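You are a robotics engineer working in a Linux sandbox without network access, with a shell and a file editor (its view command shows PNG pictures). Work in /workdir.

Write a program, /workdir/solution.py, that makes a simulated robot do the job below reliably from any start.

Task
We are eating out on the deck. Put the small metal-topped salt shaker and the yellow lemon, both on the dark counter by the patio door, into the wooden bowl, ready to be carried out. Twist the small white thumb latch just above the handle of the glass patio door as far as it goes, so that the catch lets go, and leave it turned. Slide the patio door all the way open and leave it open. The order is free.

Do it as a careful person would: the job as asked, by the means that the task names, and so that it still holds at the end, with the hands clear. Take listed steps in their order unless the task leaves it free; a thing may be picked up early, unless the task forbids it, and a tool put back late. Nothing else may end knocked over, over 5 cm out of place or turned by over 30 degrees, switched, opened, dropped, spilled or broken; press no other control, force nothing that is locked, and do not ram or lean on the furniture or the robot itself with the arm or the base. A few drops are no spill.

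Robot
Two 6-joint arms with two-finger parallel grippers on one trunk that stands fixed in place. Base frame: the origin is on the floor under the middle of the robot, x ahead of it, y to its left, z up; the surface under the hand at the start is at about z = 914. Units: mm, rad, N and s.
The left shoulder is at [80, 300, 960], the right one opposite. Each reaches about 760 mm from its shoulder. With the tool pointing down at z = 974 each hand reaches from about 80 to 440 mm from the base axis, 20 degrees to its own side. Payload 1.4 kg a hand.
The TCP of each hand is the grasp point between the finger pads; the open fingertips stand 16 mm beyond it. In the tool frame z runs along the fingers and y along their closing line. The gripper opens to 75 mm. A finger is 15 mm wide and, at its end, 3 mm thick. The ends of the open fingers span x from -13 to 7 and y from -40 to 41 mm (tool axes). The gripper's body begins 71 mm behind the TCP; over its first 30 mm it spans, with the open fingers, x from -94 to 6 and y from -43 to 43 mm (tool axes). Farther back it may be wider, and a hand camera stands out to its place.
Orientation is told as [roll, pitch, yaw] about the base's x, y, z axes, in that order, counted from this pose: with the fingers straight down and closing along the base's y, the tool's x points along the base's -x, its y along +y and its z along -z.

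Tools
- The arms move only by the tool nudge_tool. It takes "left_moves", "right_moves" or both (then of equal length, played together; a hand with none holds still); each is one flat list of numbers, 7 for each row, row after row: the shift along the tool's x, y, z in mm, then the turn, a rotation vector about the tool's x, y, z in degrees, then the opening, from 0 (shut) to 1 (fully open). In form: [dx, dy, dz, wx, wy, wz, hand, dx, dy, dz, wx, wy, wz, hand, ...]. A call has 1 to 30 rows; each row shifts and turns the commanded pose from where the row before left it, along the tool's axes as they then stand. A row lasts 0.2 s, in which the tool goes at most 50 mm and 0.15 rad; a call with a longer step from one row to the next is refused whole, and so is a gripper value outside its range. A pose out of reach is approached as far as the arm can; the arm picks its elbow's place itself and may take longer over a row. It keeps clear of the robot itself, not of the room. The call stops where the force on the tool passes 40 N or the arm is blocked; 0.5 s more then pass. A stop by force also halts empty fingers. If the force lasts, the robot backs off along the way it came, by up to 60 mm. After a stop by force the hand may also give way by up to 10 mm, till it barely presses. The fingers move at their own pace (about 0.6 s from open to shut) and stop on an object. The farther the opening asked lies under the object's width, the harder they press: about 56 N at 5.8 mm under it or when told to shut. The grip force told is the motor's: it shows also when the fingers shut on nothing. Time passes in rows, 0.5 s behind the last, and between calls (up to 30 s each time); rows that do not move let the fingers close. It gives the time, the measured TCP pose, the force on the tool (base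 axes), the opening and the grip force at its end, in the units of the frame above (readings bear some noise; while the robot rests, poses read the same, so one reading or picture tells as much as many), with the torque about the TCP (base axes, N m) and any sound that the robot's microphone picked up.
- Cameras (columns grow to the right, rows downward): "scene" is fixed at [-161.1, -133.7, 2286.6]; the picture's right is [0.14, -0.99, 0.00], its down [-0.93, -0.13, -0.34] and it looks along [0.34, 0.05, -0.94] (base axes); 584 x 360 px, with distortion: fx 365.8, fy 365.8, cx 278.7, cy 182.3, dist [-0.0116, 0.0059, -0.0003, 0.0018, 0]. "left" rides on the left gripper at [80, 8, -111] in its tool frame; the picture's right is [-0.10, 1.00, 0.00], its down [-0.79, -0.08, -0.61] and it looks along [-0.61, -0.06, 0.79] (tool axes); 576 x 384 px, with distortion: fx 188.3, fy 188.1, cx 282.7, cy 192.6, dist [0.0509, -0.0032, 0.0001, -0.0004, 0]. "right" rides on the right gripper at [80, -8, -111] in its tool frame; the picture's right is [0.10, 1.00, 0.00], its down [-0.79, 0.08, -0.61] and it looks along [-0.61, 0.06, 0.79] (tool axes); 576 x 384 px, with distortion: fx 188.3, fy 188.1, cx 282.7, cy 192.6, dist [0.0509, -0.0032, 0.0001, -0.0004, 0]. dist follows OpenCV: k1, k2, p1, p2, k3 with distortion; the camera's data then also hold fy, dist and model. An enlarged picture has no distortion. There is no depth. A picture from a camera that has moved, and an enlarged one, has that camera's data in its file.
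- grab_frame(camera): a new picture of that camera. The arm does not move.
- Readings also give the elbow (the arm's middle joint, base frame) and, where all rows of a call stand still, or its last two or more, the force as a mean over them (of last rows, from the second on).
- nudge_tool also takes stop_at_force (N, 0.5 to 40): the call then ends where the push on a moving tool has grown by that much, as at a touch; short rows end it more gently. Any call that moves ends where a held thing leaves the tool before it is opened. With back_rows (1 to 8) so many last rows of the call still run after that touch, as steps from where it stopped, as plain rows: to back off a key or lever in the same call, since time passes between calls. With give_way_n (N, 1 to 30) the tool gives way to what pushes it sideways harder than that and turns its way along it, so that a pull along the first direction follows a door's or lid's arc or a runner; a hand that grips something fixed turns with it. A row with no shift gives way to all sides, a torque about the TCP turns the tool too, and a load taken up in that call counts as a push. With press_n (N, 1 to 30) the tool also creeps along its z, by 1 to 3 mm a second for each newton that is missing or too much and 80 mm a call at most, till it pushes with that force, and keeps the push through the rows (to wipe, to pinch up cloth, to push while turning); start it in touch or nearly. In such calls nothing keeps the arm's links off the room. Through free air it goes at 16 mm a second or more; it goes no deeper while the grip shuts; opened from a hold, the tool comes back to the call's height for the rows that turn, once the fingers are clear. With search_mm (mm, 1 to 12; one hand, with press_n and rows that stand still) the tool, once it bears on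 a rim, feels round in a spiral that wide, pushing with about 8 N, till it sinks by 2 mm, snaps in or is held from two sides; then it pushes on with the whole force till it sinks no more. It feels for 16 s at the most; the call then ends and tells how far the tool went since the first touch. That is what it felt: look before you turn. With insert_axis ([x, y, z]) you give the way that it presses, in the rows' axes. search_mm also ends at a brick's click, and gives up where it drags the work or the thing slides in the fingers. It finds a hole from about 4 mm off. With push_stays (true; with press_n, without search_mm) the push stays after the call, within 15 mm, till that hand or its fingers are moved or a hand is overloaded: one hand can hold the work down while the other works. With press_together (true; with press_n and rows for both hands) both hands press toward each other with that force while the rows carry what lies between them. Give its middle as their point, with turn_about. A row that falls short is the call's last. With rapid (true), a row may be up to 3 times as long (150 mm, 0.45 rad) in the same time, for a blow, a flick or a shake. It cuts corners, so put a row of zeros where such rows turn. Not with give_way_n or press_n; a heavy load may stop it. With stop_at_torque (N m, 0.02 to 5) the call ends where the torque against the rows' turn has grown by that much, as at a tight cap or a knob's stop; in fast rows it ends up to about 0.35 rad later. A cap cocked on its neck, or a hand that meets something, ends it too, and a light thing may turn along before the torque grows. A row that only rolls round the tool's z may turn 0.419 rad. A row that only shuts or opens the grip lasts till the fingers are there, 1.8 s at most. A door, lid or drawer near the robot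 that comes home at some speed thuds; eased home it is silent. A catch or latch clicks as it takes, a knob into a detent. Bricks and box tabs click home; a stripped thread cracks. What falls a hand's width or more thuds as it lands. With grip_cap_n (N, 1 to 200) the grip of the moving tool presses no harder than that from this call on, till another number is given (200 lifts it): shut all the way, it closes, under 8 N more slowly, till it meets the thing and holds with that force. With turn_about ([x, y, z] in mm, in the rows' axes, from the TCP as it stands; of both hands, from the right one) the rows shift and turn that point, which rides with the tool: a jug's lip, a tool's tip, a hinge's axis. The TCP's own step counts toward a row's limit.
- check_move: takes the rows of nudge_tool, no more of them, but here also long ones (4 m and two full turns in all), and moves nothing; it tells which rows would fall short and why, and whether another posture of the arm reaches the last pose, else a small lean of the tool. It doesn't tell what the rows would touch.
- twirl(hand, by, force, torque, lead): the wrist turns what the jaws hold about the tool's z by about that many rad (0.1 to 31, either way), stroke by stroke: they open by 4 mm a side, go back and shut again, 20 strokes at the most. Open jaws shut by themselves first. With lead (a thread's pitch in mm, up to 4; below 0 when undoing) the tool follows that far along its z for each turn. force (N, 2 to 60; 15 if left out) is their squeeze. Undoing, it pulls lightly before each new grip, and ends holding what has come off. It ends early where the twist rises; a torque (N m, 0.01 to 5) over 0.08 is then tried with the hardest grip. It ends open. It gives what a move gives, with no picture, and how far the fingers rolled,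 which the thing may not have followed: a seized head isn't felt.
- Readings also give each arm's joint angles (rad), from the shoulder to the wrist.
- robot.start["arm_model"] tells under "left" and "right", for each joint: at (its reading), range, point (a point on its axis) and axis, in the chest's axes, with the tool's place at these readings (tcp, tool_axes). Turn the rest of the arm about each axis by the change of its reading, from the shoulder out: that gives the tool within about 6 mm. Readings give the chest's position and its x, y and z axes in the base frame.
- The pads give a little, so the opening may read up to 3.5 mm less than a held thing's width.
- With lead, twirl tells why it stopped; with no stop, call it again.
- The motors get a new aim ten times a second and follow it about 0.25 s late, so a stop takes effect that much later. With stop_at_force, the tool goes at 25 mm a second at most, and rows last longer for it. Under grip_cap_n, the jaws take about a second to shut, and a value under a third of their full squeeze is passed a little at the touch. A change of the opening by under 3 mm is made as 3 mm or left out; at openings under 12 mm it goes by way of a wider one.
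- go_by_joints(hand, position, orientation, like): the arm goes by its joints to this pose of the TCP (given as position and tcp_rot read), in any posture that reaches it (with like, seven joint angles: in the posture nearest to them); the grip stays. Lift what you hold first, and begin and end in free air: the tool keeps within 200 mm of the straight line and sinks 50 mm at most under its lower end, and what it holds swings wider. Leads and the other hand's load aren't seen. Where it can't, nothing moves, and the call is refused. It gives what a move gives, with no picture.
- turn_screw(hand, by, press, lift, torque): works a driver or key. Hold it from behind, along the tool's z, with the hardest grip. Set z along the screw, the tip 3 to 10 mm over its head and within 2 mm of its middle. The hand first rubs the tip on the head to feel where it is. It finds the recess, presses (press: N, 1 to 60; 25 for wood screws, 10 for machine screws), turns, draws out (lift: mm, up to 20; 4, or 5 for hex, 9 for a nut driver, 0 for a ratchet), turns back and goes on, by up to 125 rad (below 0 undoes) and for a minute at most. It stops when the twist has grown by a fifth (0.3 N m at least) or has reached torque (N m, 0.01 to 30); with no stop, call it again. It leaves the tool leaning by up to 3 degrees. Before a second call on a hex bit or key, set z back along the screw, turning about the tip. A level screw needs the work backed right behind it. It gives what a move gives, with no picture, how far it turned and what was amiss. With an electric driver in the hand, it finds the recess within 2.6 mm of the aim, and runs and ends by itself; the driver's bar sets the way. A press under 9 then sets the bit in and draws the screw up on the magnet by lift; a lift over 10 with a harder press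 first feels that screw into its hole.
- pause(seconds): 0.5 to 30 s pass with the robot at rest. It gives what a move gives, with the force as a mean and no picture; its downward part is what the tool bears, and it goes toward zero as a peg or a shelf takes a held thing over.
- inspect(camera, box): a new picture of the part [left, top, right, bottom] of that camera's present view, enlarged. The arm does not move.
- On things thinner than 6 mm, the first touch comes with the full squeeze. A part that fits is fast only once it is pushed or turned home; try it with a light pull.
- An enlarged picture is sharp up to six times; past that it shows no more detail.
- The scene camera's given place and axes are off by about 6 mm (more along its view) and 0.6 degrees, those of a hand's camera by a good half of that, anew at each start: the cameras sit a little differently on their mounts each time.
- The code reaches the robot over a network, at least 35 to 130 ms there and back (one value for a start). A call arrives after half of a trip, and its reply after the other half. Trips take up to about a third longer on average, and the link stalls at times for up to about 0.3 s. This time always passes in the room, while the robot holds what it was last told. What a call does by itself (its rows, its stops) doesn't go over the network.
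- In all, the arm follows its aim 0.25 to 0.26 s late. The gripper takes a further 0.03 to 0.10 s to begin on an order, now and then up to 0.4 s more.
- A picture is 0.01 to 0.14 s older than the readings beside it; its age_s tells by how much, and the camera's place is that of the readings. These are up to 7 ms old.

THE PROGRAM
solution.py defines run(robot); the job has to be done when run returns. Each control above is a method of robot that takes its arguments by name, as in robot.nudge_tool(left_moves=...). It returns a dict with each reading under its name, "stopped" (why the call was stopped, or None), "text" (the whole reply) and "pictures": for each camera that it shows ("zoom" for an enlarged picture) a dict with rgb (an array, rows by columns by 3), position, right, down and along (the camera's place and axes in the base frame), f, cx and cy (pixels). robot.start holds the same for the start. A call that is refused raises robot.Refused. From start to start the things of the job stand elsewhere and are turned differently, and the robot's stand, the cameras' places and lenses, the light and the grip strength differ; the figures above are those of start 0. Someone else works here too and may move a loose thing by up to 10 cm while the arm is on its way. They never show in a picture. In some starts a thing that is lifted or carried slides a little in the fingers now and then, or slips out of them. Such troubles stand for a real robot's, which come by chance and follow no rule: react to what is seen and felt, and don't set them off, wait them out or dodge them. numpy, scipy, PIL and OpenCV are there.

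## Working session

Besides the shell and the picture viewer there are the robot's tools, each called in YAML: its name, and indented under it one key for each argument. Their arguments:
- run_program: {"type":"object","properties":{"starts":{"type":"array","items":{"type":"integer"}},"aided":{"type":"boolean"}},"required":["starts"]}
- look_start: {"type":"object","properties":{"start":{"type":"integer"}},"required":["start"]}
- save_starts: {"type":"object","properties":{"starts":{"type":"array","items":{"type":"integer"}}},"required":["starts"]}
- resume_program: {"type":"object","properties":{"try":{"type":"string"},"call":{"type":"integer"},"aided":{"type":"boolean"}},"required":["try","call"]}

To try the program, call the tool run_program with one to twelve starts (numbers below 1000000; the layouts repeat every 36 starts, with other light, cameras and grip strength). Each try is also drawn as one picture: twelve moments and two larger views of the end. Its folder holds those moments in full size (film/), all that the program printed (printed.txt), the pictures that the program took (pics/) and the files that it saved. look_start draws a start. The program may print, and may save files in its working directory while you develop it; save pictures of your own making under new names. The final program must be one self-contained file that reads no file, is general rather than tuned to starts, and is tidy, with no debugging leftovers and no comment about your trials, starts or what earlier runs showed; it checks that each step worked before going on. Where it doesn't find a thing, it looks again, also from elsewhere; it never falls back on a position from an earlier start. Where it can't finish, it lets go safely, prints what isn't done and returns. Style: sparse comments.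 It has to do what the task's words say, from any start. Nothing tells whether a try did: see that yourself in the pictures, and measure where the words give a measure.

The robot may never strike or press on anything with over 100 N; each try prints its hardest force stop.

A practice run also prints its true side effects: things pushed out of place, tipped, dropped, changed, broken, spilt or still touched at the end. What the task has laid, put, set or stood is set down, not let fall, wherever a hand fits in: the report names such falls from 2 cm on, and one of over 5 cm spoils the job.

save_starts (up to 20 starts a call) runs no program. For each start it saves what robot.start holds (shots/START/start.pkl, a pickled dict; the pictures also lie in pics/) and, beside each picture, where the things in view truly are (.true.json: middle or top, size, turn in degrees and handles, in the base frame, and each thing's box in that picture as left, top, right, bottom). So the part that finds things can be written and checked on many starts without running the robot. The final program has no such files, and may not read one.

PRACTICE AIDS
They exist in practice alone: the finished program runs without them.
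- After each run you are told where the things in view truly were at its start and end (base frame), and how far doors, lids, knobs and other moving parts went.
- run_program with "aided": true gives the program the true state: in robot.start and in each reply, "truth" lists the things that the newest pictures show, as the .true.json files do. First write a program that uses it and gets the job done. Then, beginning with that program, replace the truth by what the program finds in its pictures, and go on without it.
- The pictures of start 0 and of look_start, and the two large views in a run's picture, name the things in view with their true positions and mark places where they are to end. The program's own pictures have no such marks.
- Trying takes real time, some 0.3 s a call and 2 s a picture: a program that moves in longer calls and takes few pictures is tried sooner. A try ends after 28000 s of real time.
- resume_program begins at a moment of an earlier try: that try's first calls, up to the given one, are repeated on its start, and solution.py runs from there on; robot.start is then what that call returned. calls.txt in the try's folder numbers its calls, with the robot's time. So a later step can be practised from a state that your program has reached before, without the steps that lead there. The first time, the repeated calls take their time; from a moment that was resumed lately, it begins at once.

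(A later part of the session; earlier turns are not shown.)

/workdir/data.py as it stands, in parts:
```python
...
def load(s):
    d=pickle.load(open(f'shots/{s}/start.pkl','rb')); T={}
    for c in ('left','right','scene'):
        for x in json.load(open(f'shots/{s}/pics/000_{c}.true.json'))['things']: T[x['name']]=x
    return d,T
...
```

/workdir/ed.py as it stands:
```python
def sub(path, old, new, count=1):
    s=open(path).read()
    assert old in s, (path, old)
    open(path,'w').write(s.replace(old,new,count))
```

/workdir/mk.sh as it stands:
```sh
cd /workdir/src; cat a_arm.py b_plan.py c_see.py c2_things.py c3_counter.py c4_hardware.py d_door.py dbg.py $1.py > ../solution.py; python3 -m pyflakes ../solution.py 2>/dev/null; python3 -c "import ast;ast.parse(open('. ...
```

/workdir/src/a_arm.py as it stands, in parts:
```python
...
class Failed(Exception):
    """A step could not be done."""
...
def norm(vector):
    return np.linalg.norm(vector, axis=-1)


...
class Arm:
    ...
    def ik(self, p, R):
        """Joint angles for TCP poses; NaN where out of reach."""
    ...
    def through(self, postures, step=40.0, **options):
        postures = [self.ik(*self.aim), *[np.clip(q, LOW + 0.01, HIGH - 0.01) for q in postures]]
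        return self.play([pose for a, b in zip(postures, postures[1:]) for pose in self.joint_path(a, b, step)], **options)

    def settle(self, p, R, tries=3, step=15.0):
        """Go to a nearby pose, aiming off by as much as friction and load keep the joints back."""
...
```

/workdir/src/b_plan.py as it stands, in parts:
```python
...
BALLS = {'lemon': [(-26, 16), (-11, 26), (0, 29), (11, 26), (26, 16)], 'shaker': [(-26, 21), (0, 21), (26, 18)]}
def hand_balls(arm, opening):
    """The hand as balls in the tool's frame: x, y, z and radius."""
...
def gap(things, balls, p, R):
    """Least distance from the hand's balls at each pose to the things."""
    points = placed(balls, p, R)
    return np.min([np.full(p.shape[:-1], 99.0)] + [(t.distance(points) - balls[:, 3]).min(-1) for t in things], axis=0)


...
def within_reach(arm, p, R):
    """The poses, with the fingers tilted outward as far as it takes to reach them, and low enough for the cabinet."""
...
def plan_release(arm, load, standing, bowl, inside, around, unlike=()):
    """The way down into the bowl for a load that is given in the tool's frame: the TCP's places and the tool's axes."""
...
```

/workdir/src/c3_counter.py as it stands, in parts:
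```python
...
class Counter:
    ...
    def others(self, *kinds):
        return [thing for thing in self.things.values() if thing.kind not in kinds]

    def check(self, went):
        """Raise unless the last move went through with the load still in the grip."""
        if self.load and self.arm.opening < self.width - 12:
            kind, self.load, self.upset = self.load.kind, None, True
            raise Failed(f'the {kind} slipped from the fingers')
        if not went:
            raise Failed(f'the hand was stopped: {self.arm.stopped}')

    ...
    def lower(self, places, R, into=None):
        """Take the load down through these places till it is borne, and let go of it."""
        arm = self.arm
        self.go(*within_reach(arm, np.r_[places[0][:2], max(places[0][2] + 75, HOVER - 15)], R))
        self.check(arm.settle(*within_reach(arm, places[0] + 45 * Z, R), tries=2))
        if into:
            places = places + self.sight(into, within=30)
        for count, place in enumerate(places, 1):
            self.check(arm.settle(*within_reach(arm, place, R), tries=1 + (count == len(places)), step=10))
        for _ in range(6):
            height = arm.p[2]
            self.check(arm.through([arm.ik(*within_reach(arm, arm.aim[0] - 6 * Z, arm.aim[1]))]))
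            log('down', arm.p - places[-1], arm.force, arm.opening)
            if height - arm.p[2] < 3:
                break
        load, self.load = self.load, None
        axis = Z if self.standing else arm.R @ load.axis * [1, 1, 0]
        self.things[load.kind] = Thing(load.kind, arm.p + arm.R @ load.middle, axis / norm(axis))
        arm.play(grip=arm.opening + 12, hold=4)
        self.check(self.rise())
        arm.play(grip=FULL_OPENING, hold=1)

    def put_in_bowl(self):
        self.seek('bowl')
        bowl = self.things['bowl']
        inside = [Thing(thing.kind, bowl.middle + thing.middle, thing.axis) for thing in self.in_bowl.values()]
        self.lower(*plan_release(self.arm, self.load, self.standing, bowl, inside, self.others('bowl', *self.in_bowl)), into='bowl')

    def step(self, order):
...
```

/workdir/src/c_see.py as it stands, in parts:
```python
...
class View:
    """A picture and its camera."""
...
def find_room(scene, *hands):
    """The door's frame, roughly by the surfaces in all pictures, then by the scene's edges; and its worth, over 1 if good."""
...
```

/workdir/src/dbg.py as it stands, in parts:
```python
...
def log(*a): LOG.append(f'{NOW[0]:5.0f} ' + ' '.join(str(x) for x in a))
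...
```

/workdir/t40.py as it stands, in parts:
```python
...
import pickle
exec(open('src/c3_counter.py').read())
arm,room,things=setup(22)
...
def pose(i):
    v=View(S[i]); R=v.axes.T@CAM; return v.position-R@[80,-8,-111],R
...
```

```bash
cd /workdir && python3 - <<'E'
from ed import sub
sub('src/c3_counter.py','''        for count, place in enumerate(places, 1):
            self.check(arm.settle(*within_reach(arm, place, R), tries=1 + (count == len(places)), step=10))
        for _ in range(6):
            height = arm.p[2]
            self.check(arm.through([arm.ik(*within_reach(arm, arm.aim[0] - 6 * Z, arm.aim[1]))]))
            log('down', arm.p - places[-1], arm.force, arm.opening)
            if height - arm.p[2] < 3:
                break
        load, self.load = self.load, None
''','''        for count, place in enumerate(places, 1):
            self.check(arm.settle(*within_reach(arm, place, R), tries=1 + (count == len(places)), step=10))
            borne = norm(arm.p - place) > 15
            if borne:
                break
        if arm.p[2] > places[-1][2] + 30:
            raise Failed('the hand met something on its way down')
        for _ in range(6):
            height = arm.p[2]
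            if borne or gap(self.others(*BALLS), hand_balls(arm, arm.opening), arm.p - 6 * Z, arm.R) < 0:
                break
            self.check(arm.through([arm.ik(*within_reach(arm, arm.aim[0] - 6 * Z, arm.aim[1]))]))
            log('down', arm.p - places[-1], arm.force, arm.opening)
            borne = height - arm.p[2] < 3
        log('let go', arm.p - places[-1], borne, gap(self.others(*BALLS), hand_balls(arm, arm.opening), arm.p, arm.R))
        load, self.load, self.tried = self.load, None, []
''')
sub('src/c3_counter.py','''        self.lower(*plan_release(self.arm, self.load, self.standing, bowl, inside, self.others('bowl', *self.in_bowl)), into='bowl')
''','''        places, R = plan_release(self.arm, self.load, self.standing, bowl, inside, self.others('bowl', *self.in_bowl), self.tried)
        log('release', places[-1] + R @ self.load.middle - bowl.middle, R[:, 2], R @ self.load.axis)
        self.tried.append(R)
        self.lower(places, R, into='bowl')
''')
E
cat src/x18.py; grep -n "" runs/060_start2038/calls.txt | sed -n 40,90p | cut -c1-120; ls runs | tail -5; ls /workdir
```

```text
def job(robot):
    left, right = Arm(robot, 'left'), Arm(robot, 'right')
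    room, score = find_room(View(robot.start['pictures']['scene']))
    left.room = right.room = room
    for arm in (left, right):
        arm.through([arm.q + 1.5 * UP, arm.folded(np.degrees(arm.q[0]))])
    c = Counter(robot, right, room)
    c.overlook(); c.seek('bowl', True); c.seek('shaker'); c.pick('shaker')
    p, R = plan_parking(right, room, c.load, c.grasp, c.others())
    c.go(p + 60 * Z, R)
    way = R[:, 2] * [1, 1, 0] / norm(R[:2, 2])
    p2, R2 = within_reach(right, p - 6 * Z, turn(-0.8 * R[:, 1]) @ R)
    right.settle(p2, R2)
    right.play(grip=75, hold=3)
    c.load = None; c.upset = True
    right.line(right.aim[0] - 70 * way + 15 * Z)
    c.rise()
    log('TOPPLED')
    try: c.fill_bowl()
    except Failed as e: print(e)
    draw_in(right)
40:40 63.1 s nudge_tool
41:41 64.4 s nudge_tool
42:42 65.2 s nudge_tool
43:43 65.3 s grab_frame
44:44 66.1 s nudge_tool
45:45 67.0 s nudge_tool
46:46 68.3 s nudge_tool
47:47 69.1 s nudge_tool
48:48 73.5 s nudge_tool
49:49 76.8 s nudge_tool
50:50 77.6 s go_by_joints
51:51 79.4 s nudge_tool
52:52 80.2 s go_by_joints
53:53 83.3 s nudge_tool
54:54 83.4 s inspect
55:55 86.7 s nudge_tool
56:56 86.8 s grab_frame
57:57 90.1 s nudge_tool
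58:58 90.2 s grab_frame
59:59 94.8 s nudge_tool
60:60 94.9 s grab_frame
61:61 97.0 s nudge_tool
62:62 97.1 s grab_frame
63:63 98.1 s nudge_tool
64:64 99.1 s nudge_tool
65:65 99.9 s nudge_tool
66:66 100.0 s grab_frame
67:67 100.8 s nudge_tool
68:68 102.0 s nudge_tool
69:69 102.8 s nudge_tool
70:70 104.0 s nudge_tool
71:71 104.8 s nudge_tool
72:72 109.2 s nudge_tool
73:73 111.5 s nudge_tool
74:74 114.8 s nudge_tool
75:75 114.9 s grab_frame
76:76 118.7 s nudge_tool
77:77 120.1 s nudge_tool
78:78 121.4 s nudge_tool
79:79 121.5 s grab_frame
80:80 123.2 s nudge_tool
81:81 125.0 s nudge_tool
82:82 126.4 s nudge_tool
83:83 127.4 s nudge_tool
84:84 128.4 s nudge_tool
85:85 129.4 s nudge_tool
86:86 131.0 s nudge_tool
87:87 133.3 s nudge_tool
88:88 134.8 s nudge_tool
89:89 138.6 s nudge_tool
90:90 138.7 s grab_frame
060_start2035
060_start2037
060_start2038
060_start2040
060_start2041
avg.py
data.py
door_tab.py
e1.py
e2.py
e3.py
e4.py
e5.py
ed.py
kin.py
leaf.pkl
lib.py
lines.pkl
mk.sh
mont.py
opt_door.py
pics
r1.py
runs
sh.py
shm.py
shots
sol_057.py
sol_060.py
solution.py
src
src_bak5
src_bak6
src_bak7
src_bak8
src_bak9
start0
t1.py
t10.py
t11.py
t12.py
t13.py
t14.py
t15.py
t16.py
t17.py
t18.py
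t19.py
t2.py
t20.py
t21.py
t22.py
t23.py
t24.py
t25.py
t26.py
t27.py
t28.py
t29.py
t3.py
t30.py
t31.py
t32.py
t33.py
t34.py
t35.py
t36.py
t37.py
t38.py
t39.py
t4.py
t40.py
t41.py
t5.py
t6.py
t7.py
t8.py
t9.py
t_ik.py
tab.py
v
```

```bash
cd /workdir && python3 - <<'E'
from ed import sub
sub('src/c3_counter.py','''            self.check(arm.settle(*within_reach(arm, place, R), tries=1 + (count == len(places)), step=10))
            borne = norm(arm.p - place) > 15
''','''            pose = within_reach(arm, place, R)
            self.check(arm.settle(*pose, tries=1 + (count == len(places)), step=10))
            borne = norm(arm.p - pose[0]) > 15
''')
sub('src/c3_counter.py','''if borne or gap(self.others(*BALLS), hand_balls''','''if borne or gap([self.things['bowl']], hand_balls''')
sub('src/c3_counter.py','''borne, gap(self.others(*BALLS), hand_balls''','''borne, gap([self.things['bowl']], hand_balls''')
sub('src/x18.py','''    room, score = find_room(View(robot.start['pictures']['scene']))
''','''    room, score = find_room(View(robot.start['pictures']['scene']), View(robot.start['pictures']['left']))
''')
E
sh mk.sh x18
```

```text
(no output)
```

run_program:
  starts: [2038,3024,3025,3026,3027,3032,3033,3034,3035,3036,3041,3045]

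```text
start 2038: the program ran to its end; ended at 139 s after 87 calls; force stops 0; side effects: patio door was not taken as far as it goes; picture: runs/061_start2038/film.png
truly, at the start (base frame, mm): salt shaker middle [499.0, -573.0, 958.0], turned 122.0 degrees; wooden bowl middle [258.0, -612.0, 970.0], turned 53.0 degrees; lemon middle [460.0, -780.0, 942.0], turned -124.0 degrees; patio door latch middle [721.0, -152.0, 1132.0], turned to -0.0 degrees (shut 0.0, open 50.0); patio door middle [748.0, 247.0, 993.0], slid to 0.0 (shut 0.0, open 740.0); top counter drawer middle [303.0, -877.0, 802.0], slid to 0.0 (shut 0.0, open 400.0); tumbler middle [400.0, -949.0, 960.0], turned -90.0 degrees
truly, at the end (base frame, mm): salt shaker middle [265.0, -581.0, 947.0], turned 79.0 degrees; wooden bowl middle [256.0, -599.0, 970.0], turned 41.0 degrees; lemon middle [232.0, -612.0, 953.0], turned -61.0 degrees; patio door latch middle [721.0, -152.0, 1132.0], turned to -0.0 degrees (shut 0.0, open 50.0); patio door middle [748.0, 247.0, 993.0], slid to 0.0 (shut 0.0, open 740.0)
truly, parts that move: patio door latch turns from 0 (shut) to 50 (open) degrees: -0 at the start, -0 to -0 on the way, -0 at the end; patio door slides from 0 (shut) to 740 (open) mm: 0 at the start, 0 to 0 on the way, 0 at the end; top counter drawer slides from 0 (shut) to 400 (open) mm: 0 at the start, 0 to 0 on the way, 0 at the end; middle counter drawer slides from 0 (shut) to 400 (open) mm: 0 at the start, 0 to 0 on the way, 0 at the end; fan wall switch turns from -6 (shut) to 6 (open) degrees: 6 at the start, 6 to 6 on the way, 6 at the end; counter light switch turns from -6 (shut) to 6 (open) degrees: 6 at the start, 6 to 6 on the way, 6 at the end
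t 138.8 stops 1

start 3024: the program ran to its end; ended at 129 s after 87 calls; force stops 0; side effects: patio door was not taken as far as it goes; picture: runs/061_start3024/film.png
truly, at the start (base frame, mm): salt shaker middle [359.0, -577.0, 958.0], turned -38.0 degrees; wooden bowl middle [131.0, -691.0, 970.0], turned 84.0 degrees; lemon middle [406.0, -753.0, 942.0], turned -28.0 degrees; patio door latch middle [621.0, -102.0, 1132.0], turned to -0.0 degrees (shut 0.0, open 50.0); patio door middle [648.0, 297.0, 993.0], slid to 0.0 (shut 0.0, open 740.0); tumbler middle [300.0, -818.0, 960.0], turned -90.0 degrees; top counter drawer middle [203.0, -827.0, 802.0], slid to 0.0 (shut 0.0, open 400.0)
truly, at the end (base frame, mm): salt shaker middle [106.0, -689.0, 949.0], turned -123.0 degrees; wooden bowl middle [130.0, -693.0, 970.0], turned 82.0 degrees; lemon middle [151.0, -677.0, 951.0], turned -54.0 degrees; patio door latch middle [621.0, -102.0, 1132.0], turned to -0.0 degrees (shut 0.0, open 50.0); patio door middle [648.0, 297.0, 993.0], slid to 0.0 (shut 0.0, open 740.0); tumbler middle [300.0, -818.0, 960.0], turned -90.0 degrees; top counter drawer middle [203.0, -827.0, 802.0], slid to 0.0 (shut 0.0, open 400.0)
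truly, parts that move: patio door latch turns from 0 (shut) to 50 (open) degrees: -0 at the start, -0 to -0 on the way, -0 at the end; patio door slides from 0 (shut) to 740 (open) mm: 0 at the start, 0 to 0 on the way, 0 at the end; top counter drawer slides from 0 (shut) to 400 (open) mm: 0 at the start, 0 to 0 on the way, 0 at the end; fan wall switch turns from -6 (shut) to 6 (open) degrees: 6 at the start, 6 to 6 on the way, 6 at the end; counter light switch turns from -6 (shut) to 6 (open) degrees: 6 at the start, 6 to 6 on the way, 6 at the end; middle counter drawer slides from 0 (shut) to 400 (open) mm: 0 at the start, 0 to 0 on the way, 0 at the end
t 128.5 stops 0

start 3025: the program ran to its end; ended at 130 s after 85 calls; force stops 0; side effects: patio door was not taken as far as it goes; picture: runs/061_start3025/film.png
truly, at the start (base frame, mm): salt shaker middle [353.0, -574.0, 958.0], turned 8.0 degrees; wooden bowl middle [189.0, -690.0, 970.0], turned 169.0 degrees; lemon middle [394.0, -708.0, 942.0], turned 116.0 degrees; patio door latch middle [671.0, -102.0, 1132.0], turned to -0.0 degrees (shut 0.0, open 50.0); patio door middle [698.0, 297.0, 993.0], slid to 0.0 (shut 0.0, open 740.0); tumbler middle [310.0, -850.0, 960.0], turned -90.0 degrees; top counter drawer middle [253.0, -827.0, 802.0], slid to 0.0 (shut 0.0, open 400.0)
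truly, at the end (base frame, mm): salt shaker middle [207.0, -699.0, 967.0], turned 79.0 degrees; wooden bowl middle [190.0, -691.0, 970.0], turned 167.0 degrees; lemon middle [167.0, -684.0, 950.0], turned 67.0 degrees; patio door latch middle [671.0, -102.0, 1132.0], turned to -0.0 degrees (shut 0.0, open 50.0); patio door middle [698.0, 297.0, 993.0], slid to 0.0 (shut 0.0, open 740.0); tumbler middle [310.0, -850.0, 960.0], turned -90.0 degrees; top counter drawer middle [253.0, -827.0, 802.0], slid to 0.0 (shut 0.0, open 400.0)
truly, parts that move: patio door latch turns from 0 (shut) to 50 (open) degrees: -0 at the start, -0 to -0 on the way, -0 at the end; patio door slides from 0 (shut) to 740 (open) mm: 0 at the start, 0 to 0 on the way, 0 at the end; top counter drawer slides from 0 (shut) to 400 (open) mm: 0 at the start, 0 to 0 on the way, 0 at the end; fan wall switch turns from -6 (shut) to 6 (open) degrees: 6 at the start, 6 to 6 on the way, 6 at the end; counter light switch turns from -6 (shut) to 6 (open) degrees: 6 at the start, 6 to 6 on the way, 6 at the end; middle counter drawer slides from 0 (shut) to 400 (open) mm: 0 at the start, 0 to 0 on the way, 0 at the end
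t 129.9 stops 0

start 3026: the program ran to its end; ended at 126 s after 88 calls; force stops 0; side effects: patio door was not taken as far as it goes; picture: runs/061_start3026/film.png
truly, at the start (base frame, mm): salt shaker middle [431.0, -607.0, 958.0], turned -53.0 degrees; wooden bowl middle [187.0, -656.0, 970.0], turned 88.0 degrees; lemon middle [476.0, -781.0, 942.0], turned 85.0 degrees; patio door latch middle [721.0, -152.0, 1132.0], turned to -0.0 degrees (shut 0.0, open 50.0); patio door middle [748.0, 247.0, 993.0], slid to 0.0 (shut 0.0, open 740.0)
truly, at the end (base frame, mm): salt shaker middle [209.0, -658.0, 969.0], turned -79.0 degrees; wooden bowl middle [187.0, -656.0, 970.0], turned 88.0 degrees; lemon middle [171.0, -638.0, 952.0], turned 75.0 degrees; patio door latch middle [721.0, -152.0, 1132.0], turned to -0.0 degrees (shut 0.0, open 50.0); patio door middle [748.0, 247.0, 993.0], slid to 0.0 (shut 0.0, open 740.0)
truly, parts that move: patio door latch turns from 0 (shut) to 50 (open) degrees: -0 at the start, -0 to -0 on the way, -0 at the end; patio door slides from 0 (shut) to 740 (open) mm: 0 at the start, 0 to 0 on the way, 0 at the end; top counter drawer slides from 0 (shut) to 400 (open) mm: 0 at the start, 0 to 0 on the way, 0 at the end; fan wall switch turns from -6 (shut) to 6 (open) degrees: 6 at the start, 6 to 6 on the way, 6 at the end; counter light switch turns from -6 (shut) to 6 (open) degrees: 6 at the start, 6 to 6 on the way, 6 at the end; middle counter drawer slides from 0 (shut) to 400 (open) mm: 0 at the start, 0 to 0 on the way, 0 at the end
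t 126.2 stops 0

start 3027: the program ran to its end; ended at 122 s after 84 calls; force stops 0; side effects: patio door was not taken as far as it goes; picture: runs/061_start3027/film.png
truly, at the start (base frame, mm): salt shaker middle [462.0, -584.0, 958.0], turned 118.0 degrees; wooden bowl middle [205.0, -695.0, 970.0], turned -174.0 degrees; lemon middle [485.0, -776.0, 942.0], turned 66.0 degrees; patio door latch middle [721.0, -152.0, 1132.0], turned to -0.0 degrees (shut 0.0, open 50.0); patio door middle [748.0, 247.0, 993.0], slid to 0.0 (shut 0.0, open 740.0); tumbler middle [345.0, -900.0, 960.0], turned -90.0 degrees; top counter drawer middle [303.0, -877.0, 802.0], slid to 0.0 (shut 0.0, open 400.0)
truly, at the end (base frame, mm): salt shaker middle [237.0, -680.0, 962.0], turned 20.0 degrees; wooden bowl middle [207.0, -698.0, 970.0], turned -170.0 degrees; lemon middle [191.0, -685.0, 951.0], turned 96.0 degrees; patio door latch middle [721.0, -152.0, 1132.0], turned to -0.0 degrees (shut 0.0, open 50.0); patio door middle [748.0, 247.0, 993.0], slid to 0.0 (shut 0.0, open 740.0); tumbler middle [345.0, -900.0, 960.0], turned -90.0 degrees
truly, parts that move: patio door latch turns from 0 (shut) to 50 (open) degrees: -0 at the start, -0 to -0 on the way, -0 at the end; patio door slides from 0 (shut) to 740 (open) mm: 0 at the start, 0 to 0 on the way, 0 at the end; top counter drawer slides from 0 (shut) to 400 (open) mm: 0 at the start, 0 to 0 on the way, 0 at the end; fan wall switch turns from -6 (shut) to 6 (open) degrees: 6 at the start, 6 to 6 on the way, 6 at the end; counter light switch turns from -6 (shut) to 6 (open) degrees: 6 at the start, 6 to 6 on the way, 6 at the end; middle counter drawer slides from 0 (shut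) to 400 (open) mm: 0 at the start, 0 to 0 on the way, 0 at the end
t 122.4 stops 0

start 3032: the program ran to its end; ended at 130 s after 90 calls; force stops 0; side effects: patio door was not taken as far as it goes; picture: runs/061_start3032/film.png
truly, at the start (base frame, mm): salt shaker middle [378.0, -517.0, 958.0], turned 165.0 degrees; wooden bowl middle [180.0, -684.0, 970.0], turned -103.0 degrees; lemon middle [389.0, -723.0, 942.0], turned 87.0 degrees; patio door latch middle [671.0, -102.0, 1132.0], turned to -0.0 degrees (shut 0.0, open 50.0); patio door middle [698.0, 297.0, 993.0], slid to 0.0 (shut 0.0, open 740.0); top counter drawer middle [253.0, -827.0, 802.0], slid to 0.0 (shut 0.0, open 400.0); tumbler middle [350.0, -901.0, 960.0], turned -90.0 degrees
truly, at the end (base frame, mm): salt shaker middle [157.0, -690.0, 971.0], turned 31.0 degrees; wooden bowl middle [178.0, -691.0, 970.0], turned -110.0 degrees; lemon middle [197.0, -679.0, 951.0], turned 99.0 degrees; patio door latch middle [671.0, -102.0, 1132.0], turned to -0.0 degrees (shut 0.0, open 50.0); patio door middle [698.0, 297.0, 993.0], slid to 0.0 (shut 0.0, open 740.0); top counter drawer middle [253.0, -827.0, 802.0], slid to 0.0 (shut 0.0, open 400.0)
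truly, parts that move: patio door latch turns from 0 (shut) to 50 (open) degrees: -0 at the start, -0 to -0 on the way, -0 at the end; patio door slides from 0 (shut) to 740 (open) mm: 0 at the start, 0 to 0 on the way, 0 at the end; top counter drawer slides from 0 (shut) to 400 (open) mm: 0 at the start, 0 to 0 on the way, 0 at the end; fan wall switch turns from -6 (shut) to 6 (open) degrees: 6 at the start, 6 to 6 on the way, 6 at the end; counter light switch turns from -6 (shut) to 6 (open) degrees: 6 at the start, 6 to 6 on the way, 6 at the end; middle counter drawer slides from 0 (shut) to 400 (open) mm: 0 at the start, 0 to 0 on the way, 0 at the end
t 130.3 stops 1

start 3033: the program crashed; ended at 26 s after 19 calls; force stops 0; side effects: salt shaker was dropped, not set down; patio door was not taken as far as it goes; salt shaker was let fall 7 cm into its place; picture: runs/061_start3033/film.png
truly, at the start (base frame, mm): salt shaker middle [405.0, -635.0, 958.0], turned 87.0 degrees; wooden bowl middle [185.0, -666.0, 970.0], turned -115.0 degrees; lemon middle [438.0, -712.0, 942.0], turned 14.0 degrees; patio door latch middle [671.0, -152.0, 1132.0], turned to -0.0 degrees (shut 0.0, open 50.0); patio door middle [698.0, 247.0, 993.0], slid to 0.0 (shut 0.0, open 740.0)
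truly, at the end (base frame, mm): salt shaker middle [415.0, -649.0, 958.0], turned 88.0 degrees; wooden bowl middle [185.0, -666.0, 970.0], turned -115.0 degrees; lemon middle [438.0, -712.0, 942.0], turned 14.0 degrees; patio door latch middle [671.0, -152.0, 1132.0], turned to -0.0 degrees (shut 0.0, open 50.0); patio door middle [698.0, 247.0, 993.0], slid to 0.0 (shut 0.0, open 740.0); tumbler middle [322.0, -900.0, 960.0], turned -90.0 degrees; fan wall switch middle [633.0, -846.0, 1092.0], turned to 6.0 degrees (shut -6.0, open 6.0); counter light switch middle [633.0, -893.0, 1092.0], turned to 6.0 degrees (shut -6.0, open 6.0); top counter drawer middle [253.0, -877.0, 802.0], slid to 0.0 (shut 0.0, open 400.0)
truly, parts that move: patio door latch turns from 0 (shut) to 50 (open) degrees: -0 at the start, -0 to -0 on the way, -0 at the end; patio door slides from 0 (shut) to 740 (open) mm: 0 at the start, 0 to 0 on the way, 0 at the end; top counter drawer slides from 0 (shut) to 400 (open) mm: 0 at the start, 0 to 0 on the way, 0 at the end; fan wall switch turns from -6 (shut) to 6 (open) degrees: 6 at the start, 6 to 6 on the way, 6 at the end; counter light switch turns from -6 (shut) to 6 (open) degrees: 6 at the start, 6 to 6 on the way, 6 at the end
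t 25.7 stops 1
Traceback (most recent call last):
  File "solution.py", line 1253, in run
    try: job(robot)
         ~~~^^^^^^^
  File "solution.py", line 1266, in job
    c.overlook(); c.seek('bowl', True); c.seek('shaker'); c.pick('shaker')
                                                          ~~~~~~^^^^^^^^^^
  File "solution.py", line 843, in pick
    self.check(self.rise())
    ~~~~~~~~~~^^^^^^^^^^^^^
  File "solution.py", line 702, in check
    raise Failed(f'the {kind} slipped from the fingers')
<run_path>.Failed: the shaker slipped from the fingers

start 3034: the program ran to its end; ended at 122 s after 91 calls; force stops 0; side effects: patio door was not taken as far as it goes; picture: runs/061_start3034/film.png
truly, at the start (base frame, mm): salt shaker middle [427.0, -575.0, 958.0], turned 115.0 degrees; wooden bowl middle [160.0, -658.0, 970.0], turned 13.0 degrees; lemon middle [351.0, -738.0, 942.0], turned 111.0 degrees; patio door latch middle [671.0, -102.0, 1132.0], turned to -0.0 degrees (shut 0.0, open 50.0); patio door middle [698.0, 297.0, 993.0], slid to 0.0 (shut 0.0, open 740.0)
truly, at the end (base frame, mm): salt shaker middle [137.0, -653.0, 969.0], turned 9.0 degrees; wooden bowl middle [160.0, -658.0, 970.0], turned 13.0 degrees; lemon middle [180.0, -646.0, 951.0], turned 106.0 degrees; patio door latch middle [671.0, -102.0, 1132.0], turned to -0.0 degrees (shut 0.0, open 50.0); patio door middle [698.0, 297.0, 993.0], slid to 0.0 (shut 0.0, open 740.0); top counter drawer middle [253.0, -827.0, 802.0], slid to 0.0 (shut 0.0, open 400.0)
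truly, parts that move: patio door latch turns from 0 (shut) to 50 (open) degrees: -0 at the start, -0 to -0 on the way, -0 at the end; patio door slides from 0 (shut) to 740 (open) mm: 0 at the start, 0 to 0 on the way, 0 at the end; top counter drawer slides from 0 (shut) to 400 (open) mm: 0 at the start, 0 to 0 on the way, 0 at the end; fan wall switch turns from -6 (shut) to 6 (open) degrees: 6 at the start, 6 to 6 on the way, 6 at the end; counter light switch turns from -6 (shut) to 6 (open) degrees: 6 at the start, 6 to 6 on the way, 6 at the end
t 121.8 stops 0

start 3035: the program ran to its end; ended at 124 s after 85 calls; force stops 0; side effects: patio door was not taken as far as it goes; picture: runs/061_start3035/film.png
truly, at the start (base frame, mm): salt shaker middle [392.0, -513.0, 958.0], turned -110.0 degrees; wooden bowl middle [276.0, -715.0, 970.0], turned -166.0 degrees; lemon middle [458.0, -748.0, 942.0], turned 89.0 degrees; patio door latch middle [671.0, -102.0, 1132.0], turned to -0.0 degrees (shut 0.0, open 50.0); patio door middle [698.0, 297.0, 993.0], slid to 0.0 (shut 0.0, open 740.0); top counter drawer middle [253.0, -827.0, 802.0], slid to 0.0 (shut 0.0, open 400.0); tumbler middle [350.0, -904.0, 960.0], turned -90.0 degrees
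truly, at the end (base frame, mm): salt shaker middle [295.0, -718.0, 969.0], turned -149.0 degrees; wooden bowl middle [276.0, -715.0, 970.0], turned -166.0 degrees; lemon middle [258.0, -700.0, 951.0], turned 85.0 degrees; patio door latch middle [671.0, -102.0, 1132.0], turned to -0.0 degrees (shut 0.0, open 50.0); patio door middle [698.0, 297.0, 993.0], slid to 0.0 (shut 0.0, open 740.0); tumbler middle [350.0, -904.0, 960.0], turned -90.0 degrees; top counter drawer middle [253.0, -827.0, 802.0], slid to 0.0 (shut 0.0, open 400.0)
truly, parts that move: patio door latch turns from 0 (shut) to 50 (open) degrees: -0 at the start, -0 to -0 on the way, -0 at the end; patio door slides from 0 (shut) to 740 (open) mm: 0 at the start, 0 to 0 on the way, 0 at the end; top counter drawer slides from 0 (shut) to 400 (open) mm: 0 at the start, 0 to 0 on the way, 0 at the end; fan wall switch turns from -6 (shut) to 6 (open) degrees: 6 at the start, 6 to 6 on the way, 6 at the end; counter light switch turns from -6 (shut) to 6 (open) degrees: 6 at the start, 6 to 6 on the way, 6 at the end; middle counter drawer slides from 0 (shut) to 400 (open) mm: 0 at the start, 0 to 0 on the way, 0 at the end
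t 123.7 stops 0

start 3036: the program ran to its end; ended at 126 s after 85 calls; force stops 0; side effects: patio door was not taken as far as it goes; picture: runs/061_start3036/film.png
truly, at the start (base frame, mm): salt shaker middle [439.0, -492.0, 958.0], turned -73.0 degrees; wooden bowl middle [231.0, -661.0, 970.0], turned -15.0 degrees; lemon middle [466.0, -701.0, 942.0], turned -145.0 degrees; patio door latch middle [671.0, -102.0, 1132.0], turned to -0.0 degrees (shut 0.0, open 50.0); patio door middle [698.0, 297.0, 993.0], slid to 0.0 (shut 0.0, open 740.0)
truly, at the end (base frame, mm): salt shaker middle [243.0, -644.0, 947.0], turned -144.0 degrees; wooden bowl middle [231.0, -661.0, 970.0], turned -15.0 degrees; lemon middle [205.0, -672.0, 952.0], turned -64.0 degrees; patio door latch middle [671.0, -102.0, 1132.0], turned to -0.0 degrees (shut 0.0, open 50.0); patio door middle [698.0, 297.0, 993.0], slid to 0.0 (shut 0.0, open 740.0); tumbler middle [350.0, -876.0, 960.0], turned -90.0 degrees; top counter drawer middle [253.0, -827.0, 802.0], slid to 0.0 (shut 0.0, open 400.0)
truly, parts that move: patio door latch turns from 0 (shut) to 50 (open) degrees: -0 at the start, -0 to -0 on the way, -0 at the end; patio door slides from 0 (shut) to 740 (open) mm: 0 at the start, 0 to 0 on the way, 0 at the end; top counter drawer slides from 0 (shut) to 400 (open) mm: 0 at the start, 0 to 0 on the way, 0 at the end; fan wall switch turns from -6 (shut) to 6 (open) degrees: 6 at the start, 6 to 6 on the way, 6 at the end; counter light switch turns from -6 (shut) to 6 (open) degrees: 6 at the start, 6 to 6 on the way, 6 at the end; middle counter drawer slides from 0 (shut) to 400 (open) mm: 0 at the start, 0 to 0 on the way, 0 at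 the end
t 126.0 stops 0

start 3041: the program crashed; ended at 26 s after 18 calls; force stops 0; side effects: salt shaker is still touched; patio door was not taken as far as it goes; picture: runs/061_start3041/film.png
truly, at the start (base frame, mm): salt shaker middle [601.0, -99.0, 958.0], turned 49.0 degrees; wooden bowl middle [515.0, -315.0, 970.0], turned -28.0 degrees; lemon middle [723.0, -201.0, 942.0], turned -114.0 degrees; patio door latch middle [546.0, 402.0, 1132.0], turned to -0.0 degrees (shut 0.0, open 50.0); patio door middle [283.0, 704.0, 993.0], slid to 0.0 (shut 0.0, open 740.0)
truly, at the end (base frame, mm): salt shaker middle [603.0, -97.0, 1087.0], turned 50.0 degrees; wooden bowl middle [515.0, -315.0, 970.0], turned -28.0 degrees; lemon middle [723.0, -201.0, 942.0], turned -114.0 degrees; patio door latch middle [546.0, 402.0, 1132.0], turned to -0.0 degrees (shut 0.0, open 50.0); patio door middle [283.0, 704.0, 993.0], slid to 0.0 (shut 0.0, open 740.0); tumbler middle [795.0, -407.0, 960.0], turned -45.0 degrees; fan wall switch middle [1010.0, -116.0, 1092.0], turned to 6.0 degrees (shut -6.0, open 6.0); counter light switch middle [1043.0, -149.0, 1092.0], turned to 6.0 degrees (shut -6.0, open 6.0)
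truly, parts that move: patio door latch turns from 0 (shut) to 50 (open) degrees: -0 at the start, -0 to -0 on the way, -0 at the end; patio door slides from 0 (shut) to 740 (open) mm: 0 at the start, 0 to 0 on the way, 0 at the end; top counter drawer slides from 0 (shut) to 400 (open) mm: 0 at the start, 0 to 0 on the way, 0 at the end; fan wall switch turns from -6 (shut) to 6 (open) degrees: 6 at the start, 6 to 6 on the way, 6 at the end; counter light switch turns from -6 (shut) to 6 (open) degrees: 6 at the start, 6 to 6 on the way, 6 at the end
t 25.6 stops 0
Traceback (most recent call last):
  File "solution.py", line 1253, in run
    try: job(robot)
         ~~~^^^^^^^
  File "solution.py", line 1268, in job
    c.go(p + 60 * Z, R)
    ~~~~^^^^^^^^^^^^^^^
  File "solution.py", line 707, in go
    self.check(route(self.arm, self.room, self.others(), p, R, self.load))
               ~~~~~^^^^^^^^^^^^^^^^^^^^^^^^^^^^^^^^^^^^^^^^^^^^^^^^^^^^^
  File "solution.py", line 416, in route
    raise Failed('a pose is out of reach')
<run_path>.Failed: a pose is out of reach

start 3045: the program crashed; ended at 41 s after 23 calls; force stops 0; side effects: salt shaker was dropped, not set down; patio door was not taken as far as it goes; salt shaker was let fall 9 cm into its place; picture: runs/061_start3045/film.png
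truly, at the start (base frame, mm): salt shaker middle [360.0, -679.0, 958.0], turned 16.0 degrees; wooden bowl middle [212.0, -696.0, 970.0], turned 170.0 degrees; lemon middle [417.0, -794.0, 942.0], turned -35.0 degrees; patio door latch middle [671.0, -152.0, 1132.0], turned to -0.0 degrees (shut 0.0, open 50.0); patio door middle [698.0, 247.0, 993.0], slid to 0.0 (shut 0.0, open 740.0); top counter drawer middle [253.0, -877.0, 802.0], slid to 0.0 (shut 0.0, open 400.0)
truly, at the end (base frame, mm): salt shaker middle [349.0, -528.0, 933.0], turned 144.0 degrees; wooden bowl middle [212.0, -696.0, 970.0], turned 170.0 degrees; lemon middle [417.0, -794.0, 942.0], turned -35.0 degrees; patio door latch middle [671.0, -152.0, 1132.0], turned to -0.0 degrees (shut 0.0, open 50.0); patio door middle [698.0, 247.0, 993.0], slid to 0.0 (shut 0.0, open 740.0); fan wall switch middle [633.0, -846.0, 1092.0], turned to 6.0 degrees (shut -6.0, open 6.0); tumbler middle [350.0, -949.0, 960.0], turned -90.0 degrees; counter light switch middle [633.0, -893.0, 1092.0], turned to 6.0 degrees (shut -6.0, open 6.0); top counter drawer middle [253.0, -877.0, 802.0], slid to 0.0 (shut 0.0, open 400.0)
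truly, parts that move: patio door latch turns from 0 (shut) to 50 (open) degrees: -0 at the start, -0 to -0 on the way, -0 at the end; patio door slides from 0 (shut) to 740 (open) mm: 0 at the start, 0 to 0 on the way, 0 at the end; top counter drawer slides from 0 (shut) to 400 (open) mm: 0 at the start, 0 to 0 on the way, 0 at the end; fan wall switch turns from -6 (shut) to 6 (open) degrees: 6 at the start, 6 to 6 on the way, 6 at the end; counter light switch turns from -6 (shut) to 6 (open) degrees: 6 at the start, 6 to 6 on the way, 6 at the end; middle counter drawer slides from 0 (shut) to 400 (open) mm: 0 at the start, 0 to 0 on the way, 0 at the end
t 40.8 stops 0
Traceback (most recent call last):
  File "solution.py", line 1253, in run
    try: job(robot)
         ~~~^^^^^^^
  File "solution.py", line 1275, in job
    c.rise()
    ~~~~~~^^
  File "solution.py", line 713, in rise
    return arm.through([arm.ik(*within_reach(arm, np.r_[arm.p[:2], z], arm.R)) for z in steps], step=30)
           ~~~~~~~~~~~^^^^^^^^^^^^^^^^^^^^^^^^^^^^^^^^^^^^^^^^^^^^^^^^^^^^^^^^^^^^^^^^^^^^^^^^^^^^^^^^^^
  File "solution.py", line 148, in through
    return self.play([pose for a, b in zip(postures, postures[1:]) for pose in self.joint_path(a, b, step)], **options)
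                                                                               ~~~~~~~~~~~~~~~^^^^^^^^^^^^
  File "solution.py", line 139, in joint_path
    raise Failed('a pose is out of reach')
<run_path>.Failed: a pose is out of reach
```

```bash
cd /workdir; grep -h -B12 "slipped" runs/*/log.txt | grep -E "gripped|slipped|STOP" | cut -c1-110; echo; grep -c gripped runs/0[4-6]*/log.txt | awk -F: '{s+=$2} END {print s}'; cat runs/061_start3045/log.txt | tail -12 | cut -c1-160
```

```text
   27 gripped 36.3 [2.5 0.  7.2] [0.5 0.2 0.8]
   28 STOP right stopped in row 5 (right hand): the held thing left the tool; the commanded pose is now the
   28 TROUBLE the shaker slipped from the fingers
   32 gripped 37.0 [ 0.1 -0.2  6.8] [ 6.  -6.6  4.5]
   34 STOP right stopped in row 4 (right hand): the held thing left the tool; the commanded pose is now the
   34 TROUBLE the shaker slipped from the fingers
  107 gripped 36.4 [ 2.3 -0.5  9.8] [ 3.8 -2.   2. ]
  109 STOP right stopped in row 5 (right hand): the held thing left the tool; the commanded pose is now the
  109 TROUBLE the shaker slipped from the fingers
   60 gripped 38.4 [-2.   0.8  8.6] [ 3.2 -5.3  3.9]
   61 STOP right stopped in row 5 (right hand): the held thing left the tool; the commanded pose is now the
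   61 TROUBLE the shaker slipped from the fingers
   79 gripped 36.6 [2.6 0.5 9.5] [ 1.1 -1.1  2.3]
   83 STOP right stopped in row 4 (right hand): the held thing left the tool; the commanded pose is now the
   83 TROUBLE the shaker slipped from the fingers
  115 gripped 38.9 [-4.2 -0.6  5.9] [-2.1  5.3  0.4]
  117 STOP right stopped in row 6 (right hand): the held thing left the tool; the commanded pose is now the
  117 TROUBLE the shaker slipped from the fingers
   67 gripped 37.2 [0.2 0.2 7.5] [-1.2  1.6 -0.5]
   69 STOP right stopped in row 5 (right hand): the held thing left the tool; the commanded pose is now the
   69 TROUBLE the shaker slipped from the fingers
   97 gripped 37.2 [0.7 0.6 8.8] [ 1.9 -1.   0.9]
   99 STOP right stopped in row 5 (right hand): the held thing left the tool; the commanded pose is now the
   99 TROUBLE the shaker slipped from the fingers
   74 gripped 38.4 [-2.2  0.5  6.4] [-7.8  5.5  0. ]
   77 STOP right stopped in row 7 (right hand): the held thing left the tool; the commanded pose is now the
   77 TROUBLE the shaker slipped from the fingers
   74 gripped 37.4 [-1.3  0.   7.7] [ 2.8 -2.4  3.7]
   76 STOP right stopped in row 5 (right hand): the held thing left the tool; the commanded pose is now the
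   76 TROUBLE the shaker slipped from the fingers

209
   18 pic 3 right
   18 sight shaker [ 364.2 -673.2  952.2] [0. 0. 1.] 0.44 [-3.3 -8.9 -9.7]
   18 plan shaker [ 366.3 -669.6  961.4] 0.6
   19   settle [-0.6 -0.1 -4.2] [ 5.  8. -4.  2. -5.  2.] [-4.  8.  0. -3. -3. -1.]
   20   settle [-0.4  0.4 -1. ] [ 0.  8. -2. -0. -4.  1.] [-3. -3.  9. -7.  8. -6.]
   20 pic 4 right
   20 sight shaker [ 360.6 -679.7  952.8] [0. 0. 1.] 0.30 [-4.1 -7.5 -0.2]
   22   settle [-0.5 -0.5 -2.4] [-1.  3.  4. -4.  2. -3.] [ -4.  11. -10.   4.   4. -10.]
   26 gripped 38.0 [0.9 1.9 8.1] [ 3.5 -2.2  3.5]
   37   settle [-125.7  -60.2   17. ] [-1. -6.  1. -6. -2. -2.] [    3.    16.     1. -2416.     5.  -887.]
   38   settle [-121.9  -54.6   15.1] [   2.    6.    2. -100.    2. -100.] [    0.   -16.     5. -2352.     5.  -828.]
   39   settle [-122.   -54.8   14.8] [   2.   -5.    5. -100.    6. -100.] [    0.   -14.     3. -2355.     5.  -831.]
```

```bash
cd /workdir && for s in 2038 3024 3025 3026 3027 3032 3034 3035 3036; do echo "== $s"; awk '/TOPPLED/{f=1} f' runs/061_start$s/log.txt | grep -E "TROUBLE|release|let go|down|STOP|in bowl|glance shaker|gripped" | cut -c1-130; done
```

```text
== 2038
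   55 in bowl lemon 0
   55 in bowl shaker 50
   69 gripped 55.2 [-5.8 -0.2  7.6] [ 4.9 -3.2  3.3]
   75 release [ -7.4  -5.1 -19. ] [ 0.1 -0.3 -0.9] [ 0.2 -0.9 -0.4]
   87 down [-1.5  1.4  7.3] [ 0.7  0.1 11.7] 55.2
   87 let go [-1.5  1.4  7.3] True 15.284289396290834
   96 in bowl lemon 4759
   96 in bowl shaker 20
   99 glance shaker [ 180.9 -747.5  917. ] [-0.2  1.   0. ] 0.83 [ 10.4   0.6 -13.8]
  113 gripped 39.1 [-3.5 -0.6  9.5] [-2.7  9.2  0.6]
  116 release [19.8  3.1 18.5] [ 0.1 -0.3 -1. ] [-0.9  0.3  0.1]
  127 down [ 0.5  0.4 -0.8] [ 4.6 -4.7  3.8] 39.1
  127 let go [ 0.5  0.4 -0.8] True 16.288574526815935
  136 in bowl lemon 3838
  136 in bowl shaker 7405
== 3024
   48 in bowl lemon 0
   48 in bowl shaker 0
   63 gripped 54.0 [-5.6  0.3  4. ] [-1.9  2.8  0.9]
   68 release [  8.1   4.  -11. ] [ 0.2 -0.2 -0.9] [ 0.6 -0.7 -0.2]
   77 down [-1.1  1.6 -4.2] [-0.5 -6.8  4.8] 54.0
   77 let go [-1.1  1.6 -4.2] True 11.32161609616469
   86 in bowl lemon 4338
   86 in bowl shaker 0
   91 glance shaker [ 353.5 -532.3  924.8] [-0.8  0.7  0. ] 0.81 [  1.  -10.6 -19.1]
  102 gripped 38.9 [-5.1  0.7  6.1] [ 0.8 -1.3  2.1]
  107 release [-23.4 -18.8  18.5] [-0.  -0.5 -0.9] [ 0.5  0.9 -0. ]
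  117 down [ 0.2 -3.8 -1.3] [ 0.8 -3.2  3.8] 38.7
  118 down [ 0.7 -4.3 -7.8] [ 0.2 -4.7  5. ] 38.7
  119 down [  1.   -5.5 -12.9] [-0.3 -5.2  3.8] 38.7
  119 let go [  1.   -5.5 -12.9] False 3.7072837643681495
  126 in bowl lemon 4820
  126 in bowl shaker 3666
== 3025
   50 in bowl lemon 0
   50 in bowl shaker 0
   65 gripped 52.3 [-5.4 -1.4 -1.7] [-2.1  2.   0.9]
   71 release [ -9.   -0.5 -11. ] [-0.1 -0.4 -0.9] [ 0.1 -1.  -0.1]
   80 down [-0.6  0.5 -7.6] [ 0.1 -1.  -0.9] 50.7
   80 let go [-0.6  0.5 -7.6] False 3.1402550746826137
   88 in bowl lemon 4066
   88 in bowl shaker 0
   92 glance shaker [ 281.6 -544.4  928.6] [-0.8  0.6  0. ] 0.81 [  1.5 -10.3 -32.4]
  104 gripped 39.0 [-3.5  0.7  7.8] [ 0.2 -2.4  2.6]
  108 release [19.8  2.8 18.5] [ 0.1 -0.3 -0.9] [-0.7  0.7  0.1]
  118 down [ 1.  -0.9 -2.2] [ 2.  -4.8  4.3] 38.7
  118 let go [ 1.  -0.9 -2.2] True 15.876711070689826
  127 in bowl lemon 3311
  127 in bowl shaker 2758
== 3026
   46 in bowl lemon 0
   46 in bowl shaker 0
   60 gripped 52.9 [-3.4 -1.   8.9] [ 1.6 -1.2  1.8]
   66 release [ -9.    0.8 -19. ] [-0.1 -0.4 -0.9] [-0.4 -0.8 -0.4]
   76 down [-1.3  1.4  1.6] [ 1.9 -3.8  7.1] 52.9
   76 let go [-1.3  1.4  1.6] True 13.559959276084669
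   84 in bowl lemon 4388
   84 in bowl shaker 0
   88 glance shaker [ 383.3 -591.8  919.6] [-0.7  0.7  0. ] 0.83 [ 10.6 -10.8 -13.2]
  100 gripped 39.3 [-2.1  0.7  8.8] [-0.5 -0.4  3.3]
  104 release [28.4 -9.7  8.5] [ 0.2 -0.4 -0.9] [-0.4  0.9  0. ]
  114 down [ 1.  -1.8 -6. ] [ 1.7 -5.1  2.2] 39.1
  114 down [  1.9  -1.3 -11.6] [ 0.2 -3.2  0.9] 39.1
  115 down [  1.6  -0.8 -17.5] [ 1.4 -4.   1.7] 39.1
  115 let go [  1.6  -0.8 -17.5] False 2.4349459202868786
  123 in bowl lemon 3896
  123 in bowl shaker 2613
== 3027
   44 in bowl lemon 0
   44 in bowl shaker 0
   58 gripped 54.7 [-4.6 -3.3  6.9] [-1.1  1.1 -0.4]
   65 release [ -8.5  -3.1 -19. ] [-0.  -0.3 -0.9] [0.3 0.9 0.3]
   74 down [0.  0.3 2.6] [ 2.4 -4.8  5. ] 54.7
   74 let go [0.  0.3 2.6] True 12.376239955090455
   82 in bowl lemon 4034
   82 in bowl shaker 0
   86 glance shaker [ 359.1 -581.4  919.6] [-0.7  0.7  0. ] 0.83 [  6.3  -1.6 -14.1]
   96 gripped 39.6 [-3.8  0.3  8.7] [-2.   1.8  0.6]
  100 release [29.9 -2.   8.5] [ 0.2 -0.2 -1. ] [-0.7  0.7  0.1]
  109 down [ 1.6 -2.  -4.2] [ 4.7 -9.3  5.6] 39.3
  110 down [ 2.2 -1.9 -5.9] [ 0.3 -1.1  2.5] 39.3
  110 let go [ 2.2 -1.9 -5.9] True 13.427679052981638
  119 in bowl lemon 3450
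  119 in bowl shaker 3912
== 3032
   49 in bowl lemon 0
   49 in bowl shaker 0
   64 gripped 53.2 [-6.9 -0.4 -1.5] [-0.7  0.2  0.7]
   69 release [  9.    0.2 -11. ] [ 0.1 -0.4 -0.9] [-0.1  1.   0.3]
   80 down [-0.2  0.6 -5.1] [-0.2 -2.5  0.9] 53.2
   80 let go [-0.2  0.6 -5.1] False 4.252789371286667
   87 in bowl lemon 4513
   87 in bowl shaker 0
   92 glance shaker [ 516.6 -537.7  912.6] [-0.9  0.5  0. ] 0.87 [ 10.4 -11.7 -21.1]
  102 gripped 39.2 [-5.4  1.2  7.4] [ 3.1 -3.3  2.7]
  108 release [-30.    0.5  18.5] [-0.2 -0.3 -0.9] [0.8 0.5 0.1]
  118 down [-0.  -1.  -1.3] [ 0.5 -3.2  3.7] 38.9
  119 down [-0.2 -0.1 -7.7] [ 0.8 -2.8  4.4] 38.9
  120 down [ -1.   -1.  -11.8] [ 1.5 -3.6  6.3] 38.6
  121 down [ -2.2  -1.2 -16. ] [ 0.9 -2.4  6.4] 38.6
  122 down [ -3.4  -1.4 -22.6] [ 0.4 -1.5  5.6] 38.6
  122 let go [ -3.4  -1.4 -22.6] False 1.07397452785698
  127 in bowl lemon 3975
  127 in bowl shaker 1896
== 3034
   44 in bowl lemon 0
   44 in bowl shaker 0
   59 gripped 54.3 [-6.3  0.5 -1.4] [-2.1  3.5  0.1]
   64 release [  9.   -0.2 -11. ] [ 0.1 -0.4 -0.9] [ 0.1 -1.  -0.3]
   74 down [-0.9  0.6 -6.9] [ 0.2 -1.2  0.1] 54.3
   74 let go [-0.9  0.6 -6.9] False 2.5597862898298445
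   80 in bowl lemon 4674
   80 in bowl shaker 0
   85 glance shaker [ 424.7 -535.3  938.4] [-0.8  0.6  0. ] 0.84 [ 5.   0.9 -8. ]
   96 gripped 37.8 [-3.4  0.9  7.2] [-0.6  0.2  1.1]
  100 release [-29.6  -5.1  18.5] [-0.2 -0.4 -0.9] [0.8 0.7 0. ]
  109 down [-0.2  0.2 -2.4] [-0.3 -5.7  4.4] 37.5
  110 down [-0.  -0.9 -7.5] [ 1.1 -5.3  4.3] 37.5
  111 down [  0.1  -1.3 -14.2] [ 0.1 -3.5  2.3] 37.5
  112 down [ -0.6  -2.4 -19.9] [-0.5 -1.7  2. ] 37.5
  113 down [ -0.6  -1.9 -21.3] [ 0.2 -3.9  5. ] 37.5
  113 let go [ -0.6  -1.9 -21.3] True 6.163640156666652
  119 in bowl lemon 4400
  119 in bowl shaker 2013
== 3035
   46 in bowl lemon 0
   46 in bowl shaker 0
   61 gripped 52.2 [-6.1 -0.5 -1.3] [-3.5  3.3  0.7]
   67 release [ -9.   -0.6 -11. ] [-0.1 -0.4 -0.9] [0.1 0.9 0.5]
   77 down [ 0.8 -0.2 -4.9] [ 4.6 -5.3  1.4] 52.2
   77 let go [ 0.8 -0.2 -4.9] False 4.876572506346065
   84 in bowl lemon 4134
   84 in bowl shaker 0
   89 glance shaker [ 372.4 -534.6  917.4] [-0.8  0.6  0. ] 0.83 [ 22.4  -5.2 -14.7]
   98 gripped 39.2 [-2.7  0.7  8.5] [-2.4  2.  -0.4]
  102 release [29.9 -2.1  8.5] [ 0.2 -0.3 -0.9] [-0.6  0.8  0. ]
  111 down [ 2.  -0.5 -5.6] [ 4.1 -5.3  2.7] 39.2
  112 down [  1.9  -0.7 -11.2] [ 2.8 -4.4  3.4] 39.2
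  112 down [  2.5  -1.4 -18.1] [ 3.4 -6.5  3.1] 39.2
  112 let go [  2.5  -1.4 -18.1] False 3.058070884455425
  120 in bowl lemon 3260
  120 in bowl shaker 3032
== 3036
   46 in bowl lemon 0
   46 in bowl shaker 0
   60 gripped 57.2 [-5.6  0.7  5.9] [ 8.8 -5.1  3.9]
   66 release [ -7.3  -5.2 -11. ] [ 0.1 -0.3 -0.9] [-0.4  0.9  0.3]
   75 down [-1.8  1.4 -8.3] [-0.7  0.8 -2.2] 57.2
   76 down [-1.3  0.3 -9. ] [ 2.  -5.1  3.3] 57.2
   76 let go [-1.3  0.3 -9. ] True 8.25897219347064
   84 in bowl lemon 4150
   84 in bowl shaker 0
   88 glance shaker [ 379.  -541.9  920.4] [-0.8  0.6  0. ] 0.85 [ 16.3 -13.5 -17.3]
   99 gripped 39.4 [-5.9 -0.4  5.2] [ 1.4 -1.5  2.2]
  104 release [29.4  5.9 18.5] [ 0.4 -0.3 -0.9] [-1.   0.3 -0. ]
  115 down [-0.6  0.2 -3.9] [ 1.7 -5.2  3.8] 39.2
  115 let go [-0.6  0.2 -3.9] True 14.45061660447066
  123 in bowl lemon 3226
  123 in bowl shaker 6198
```

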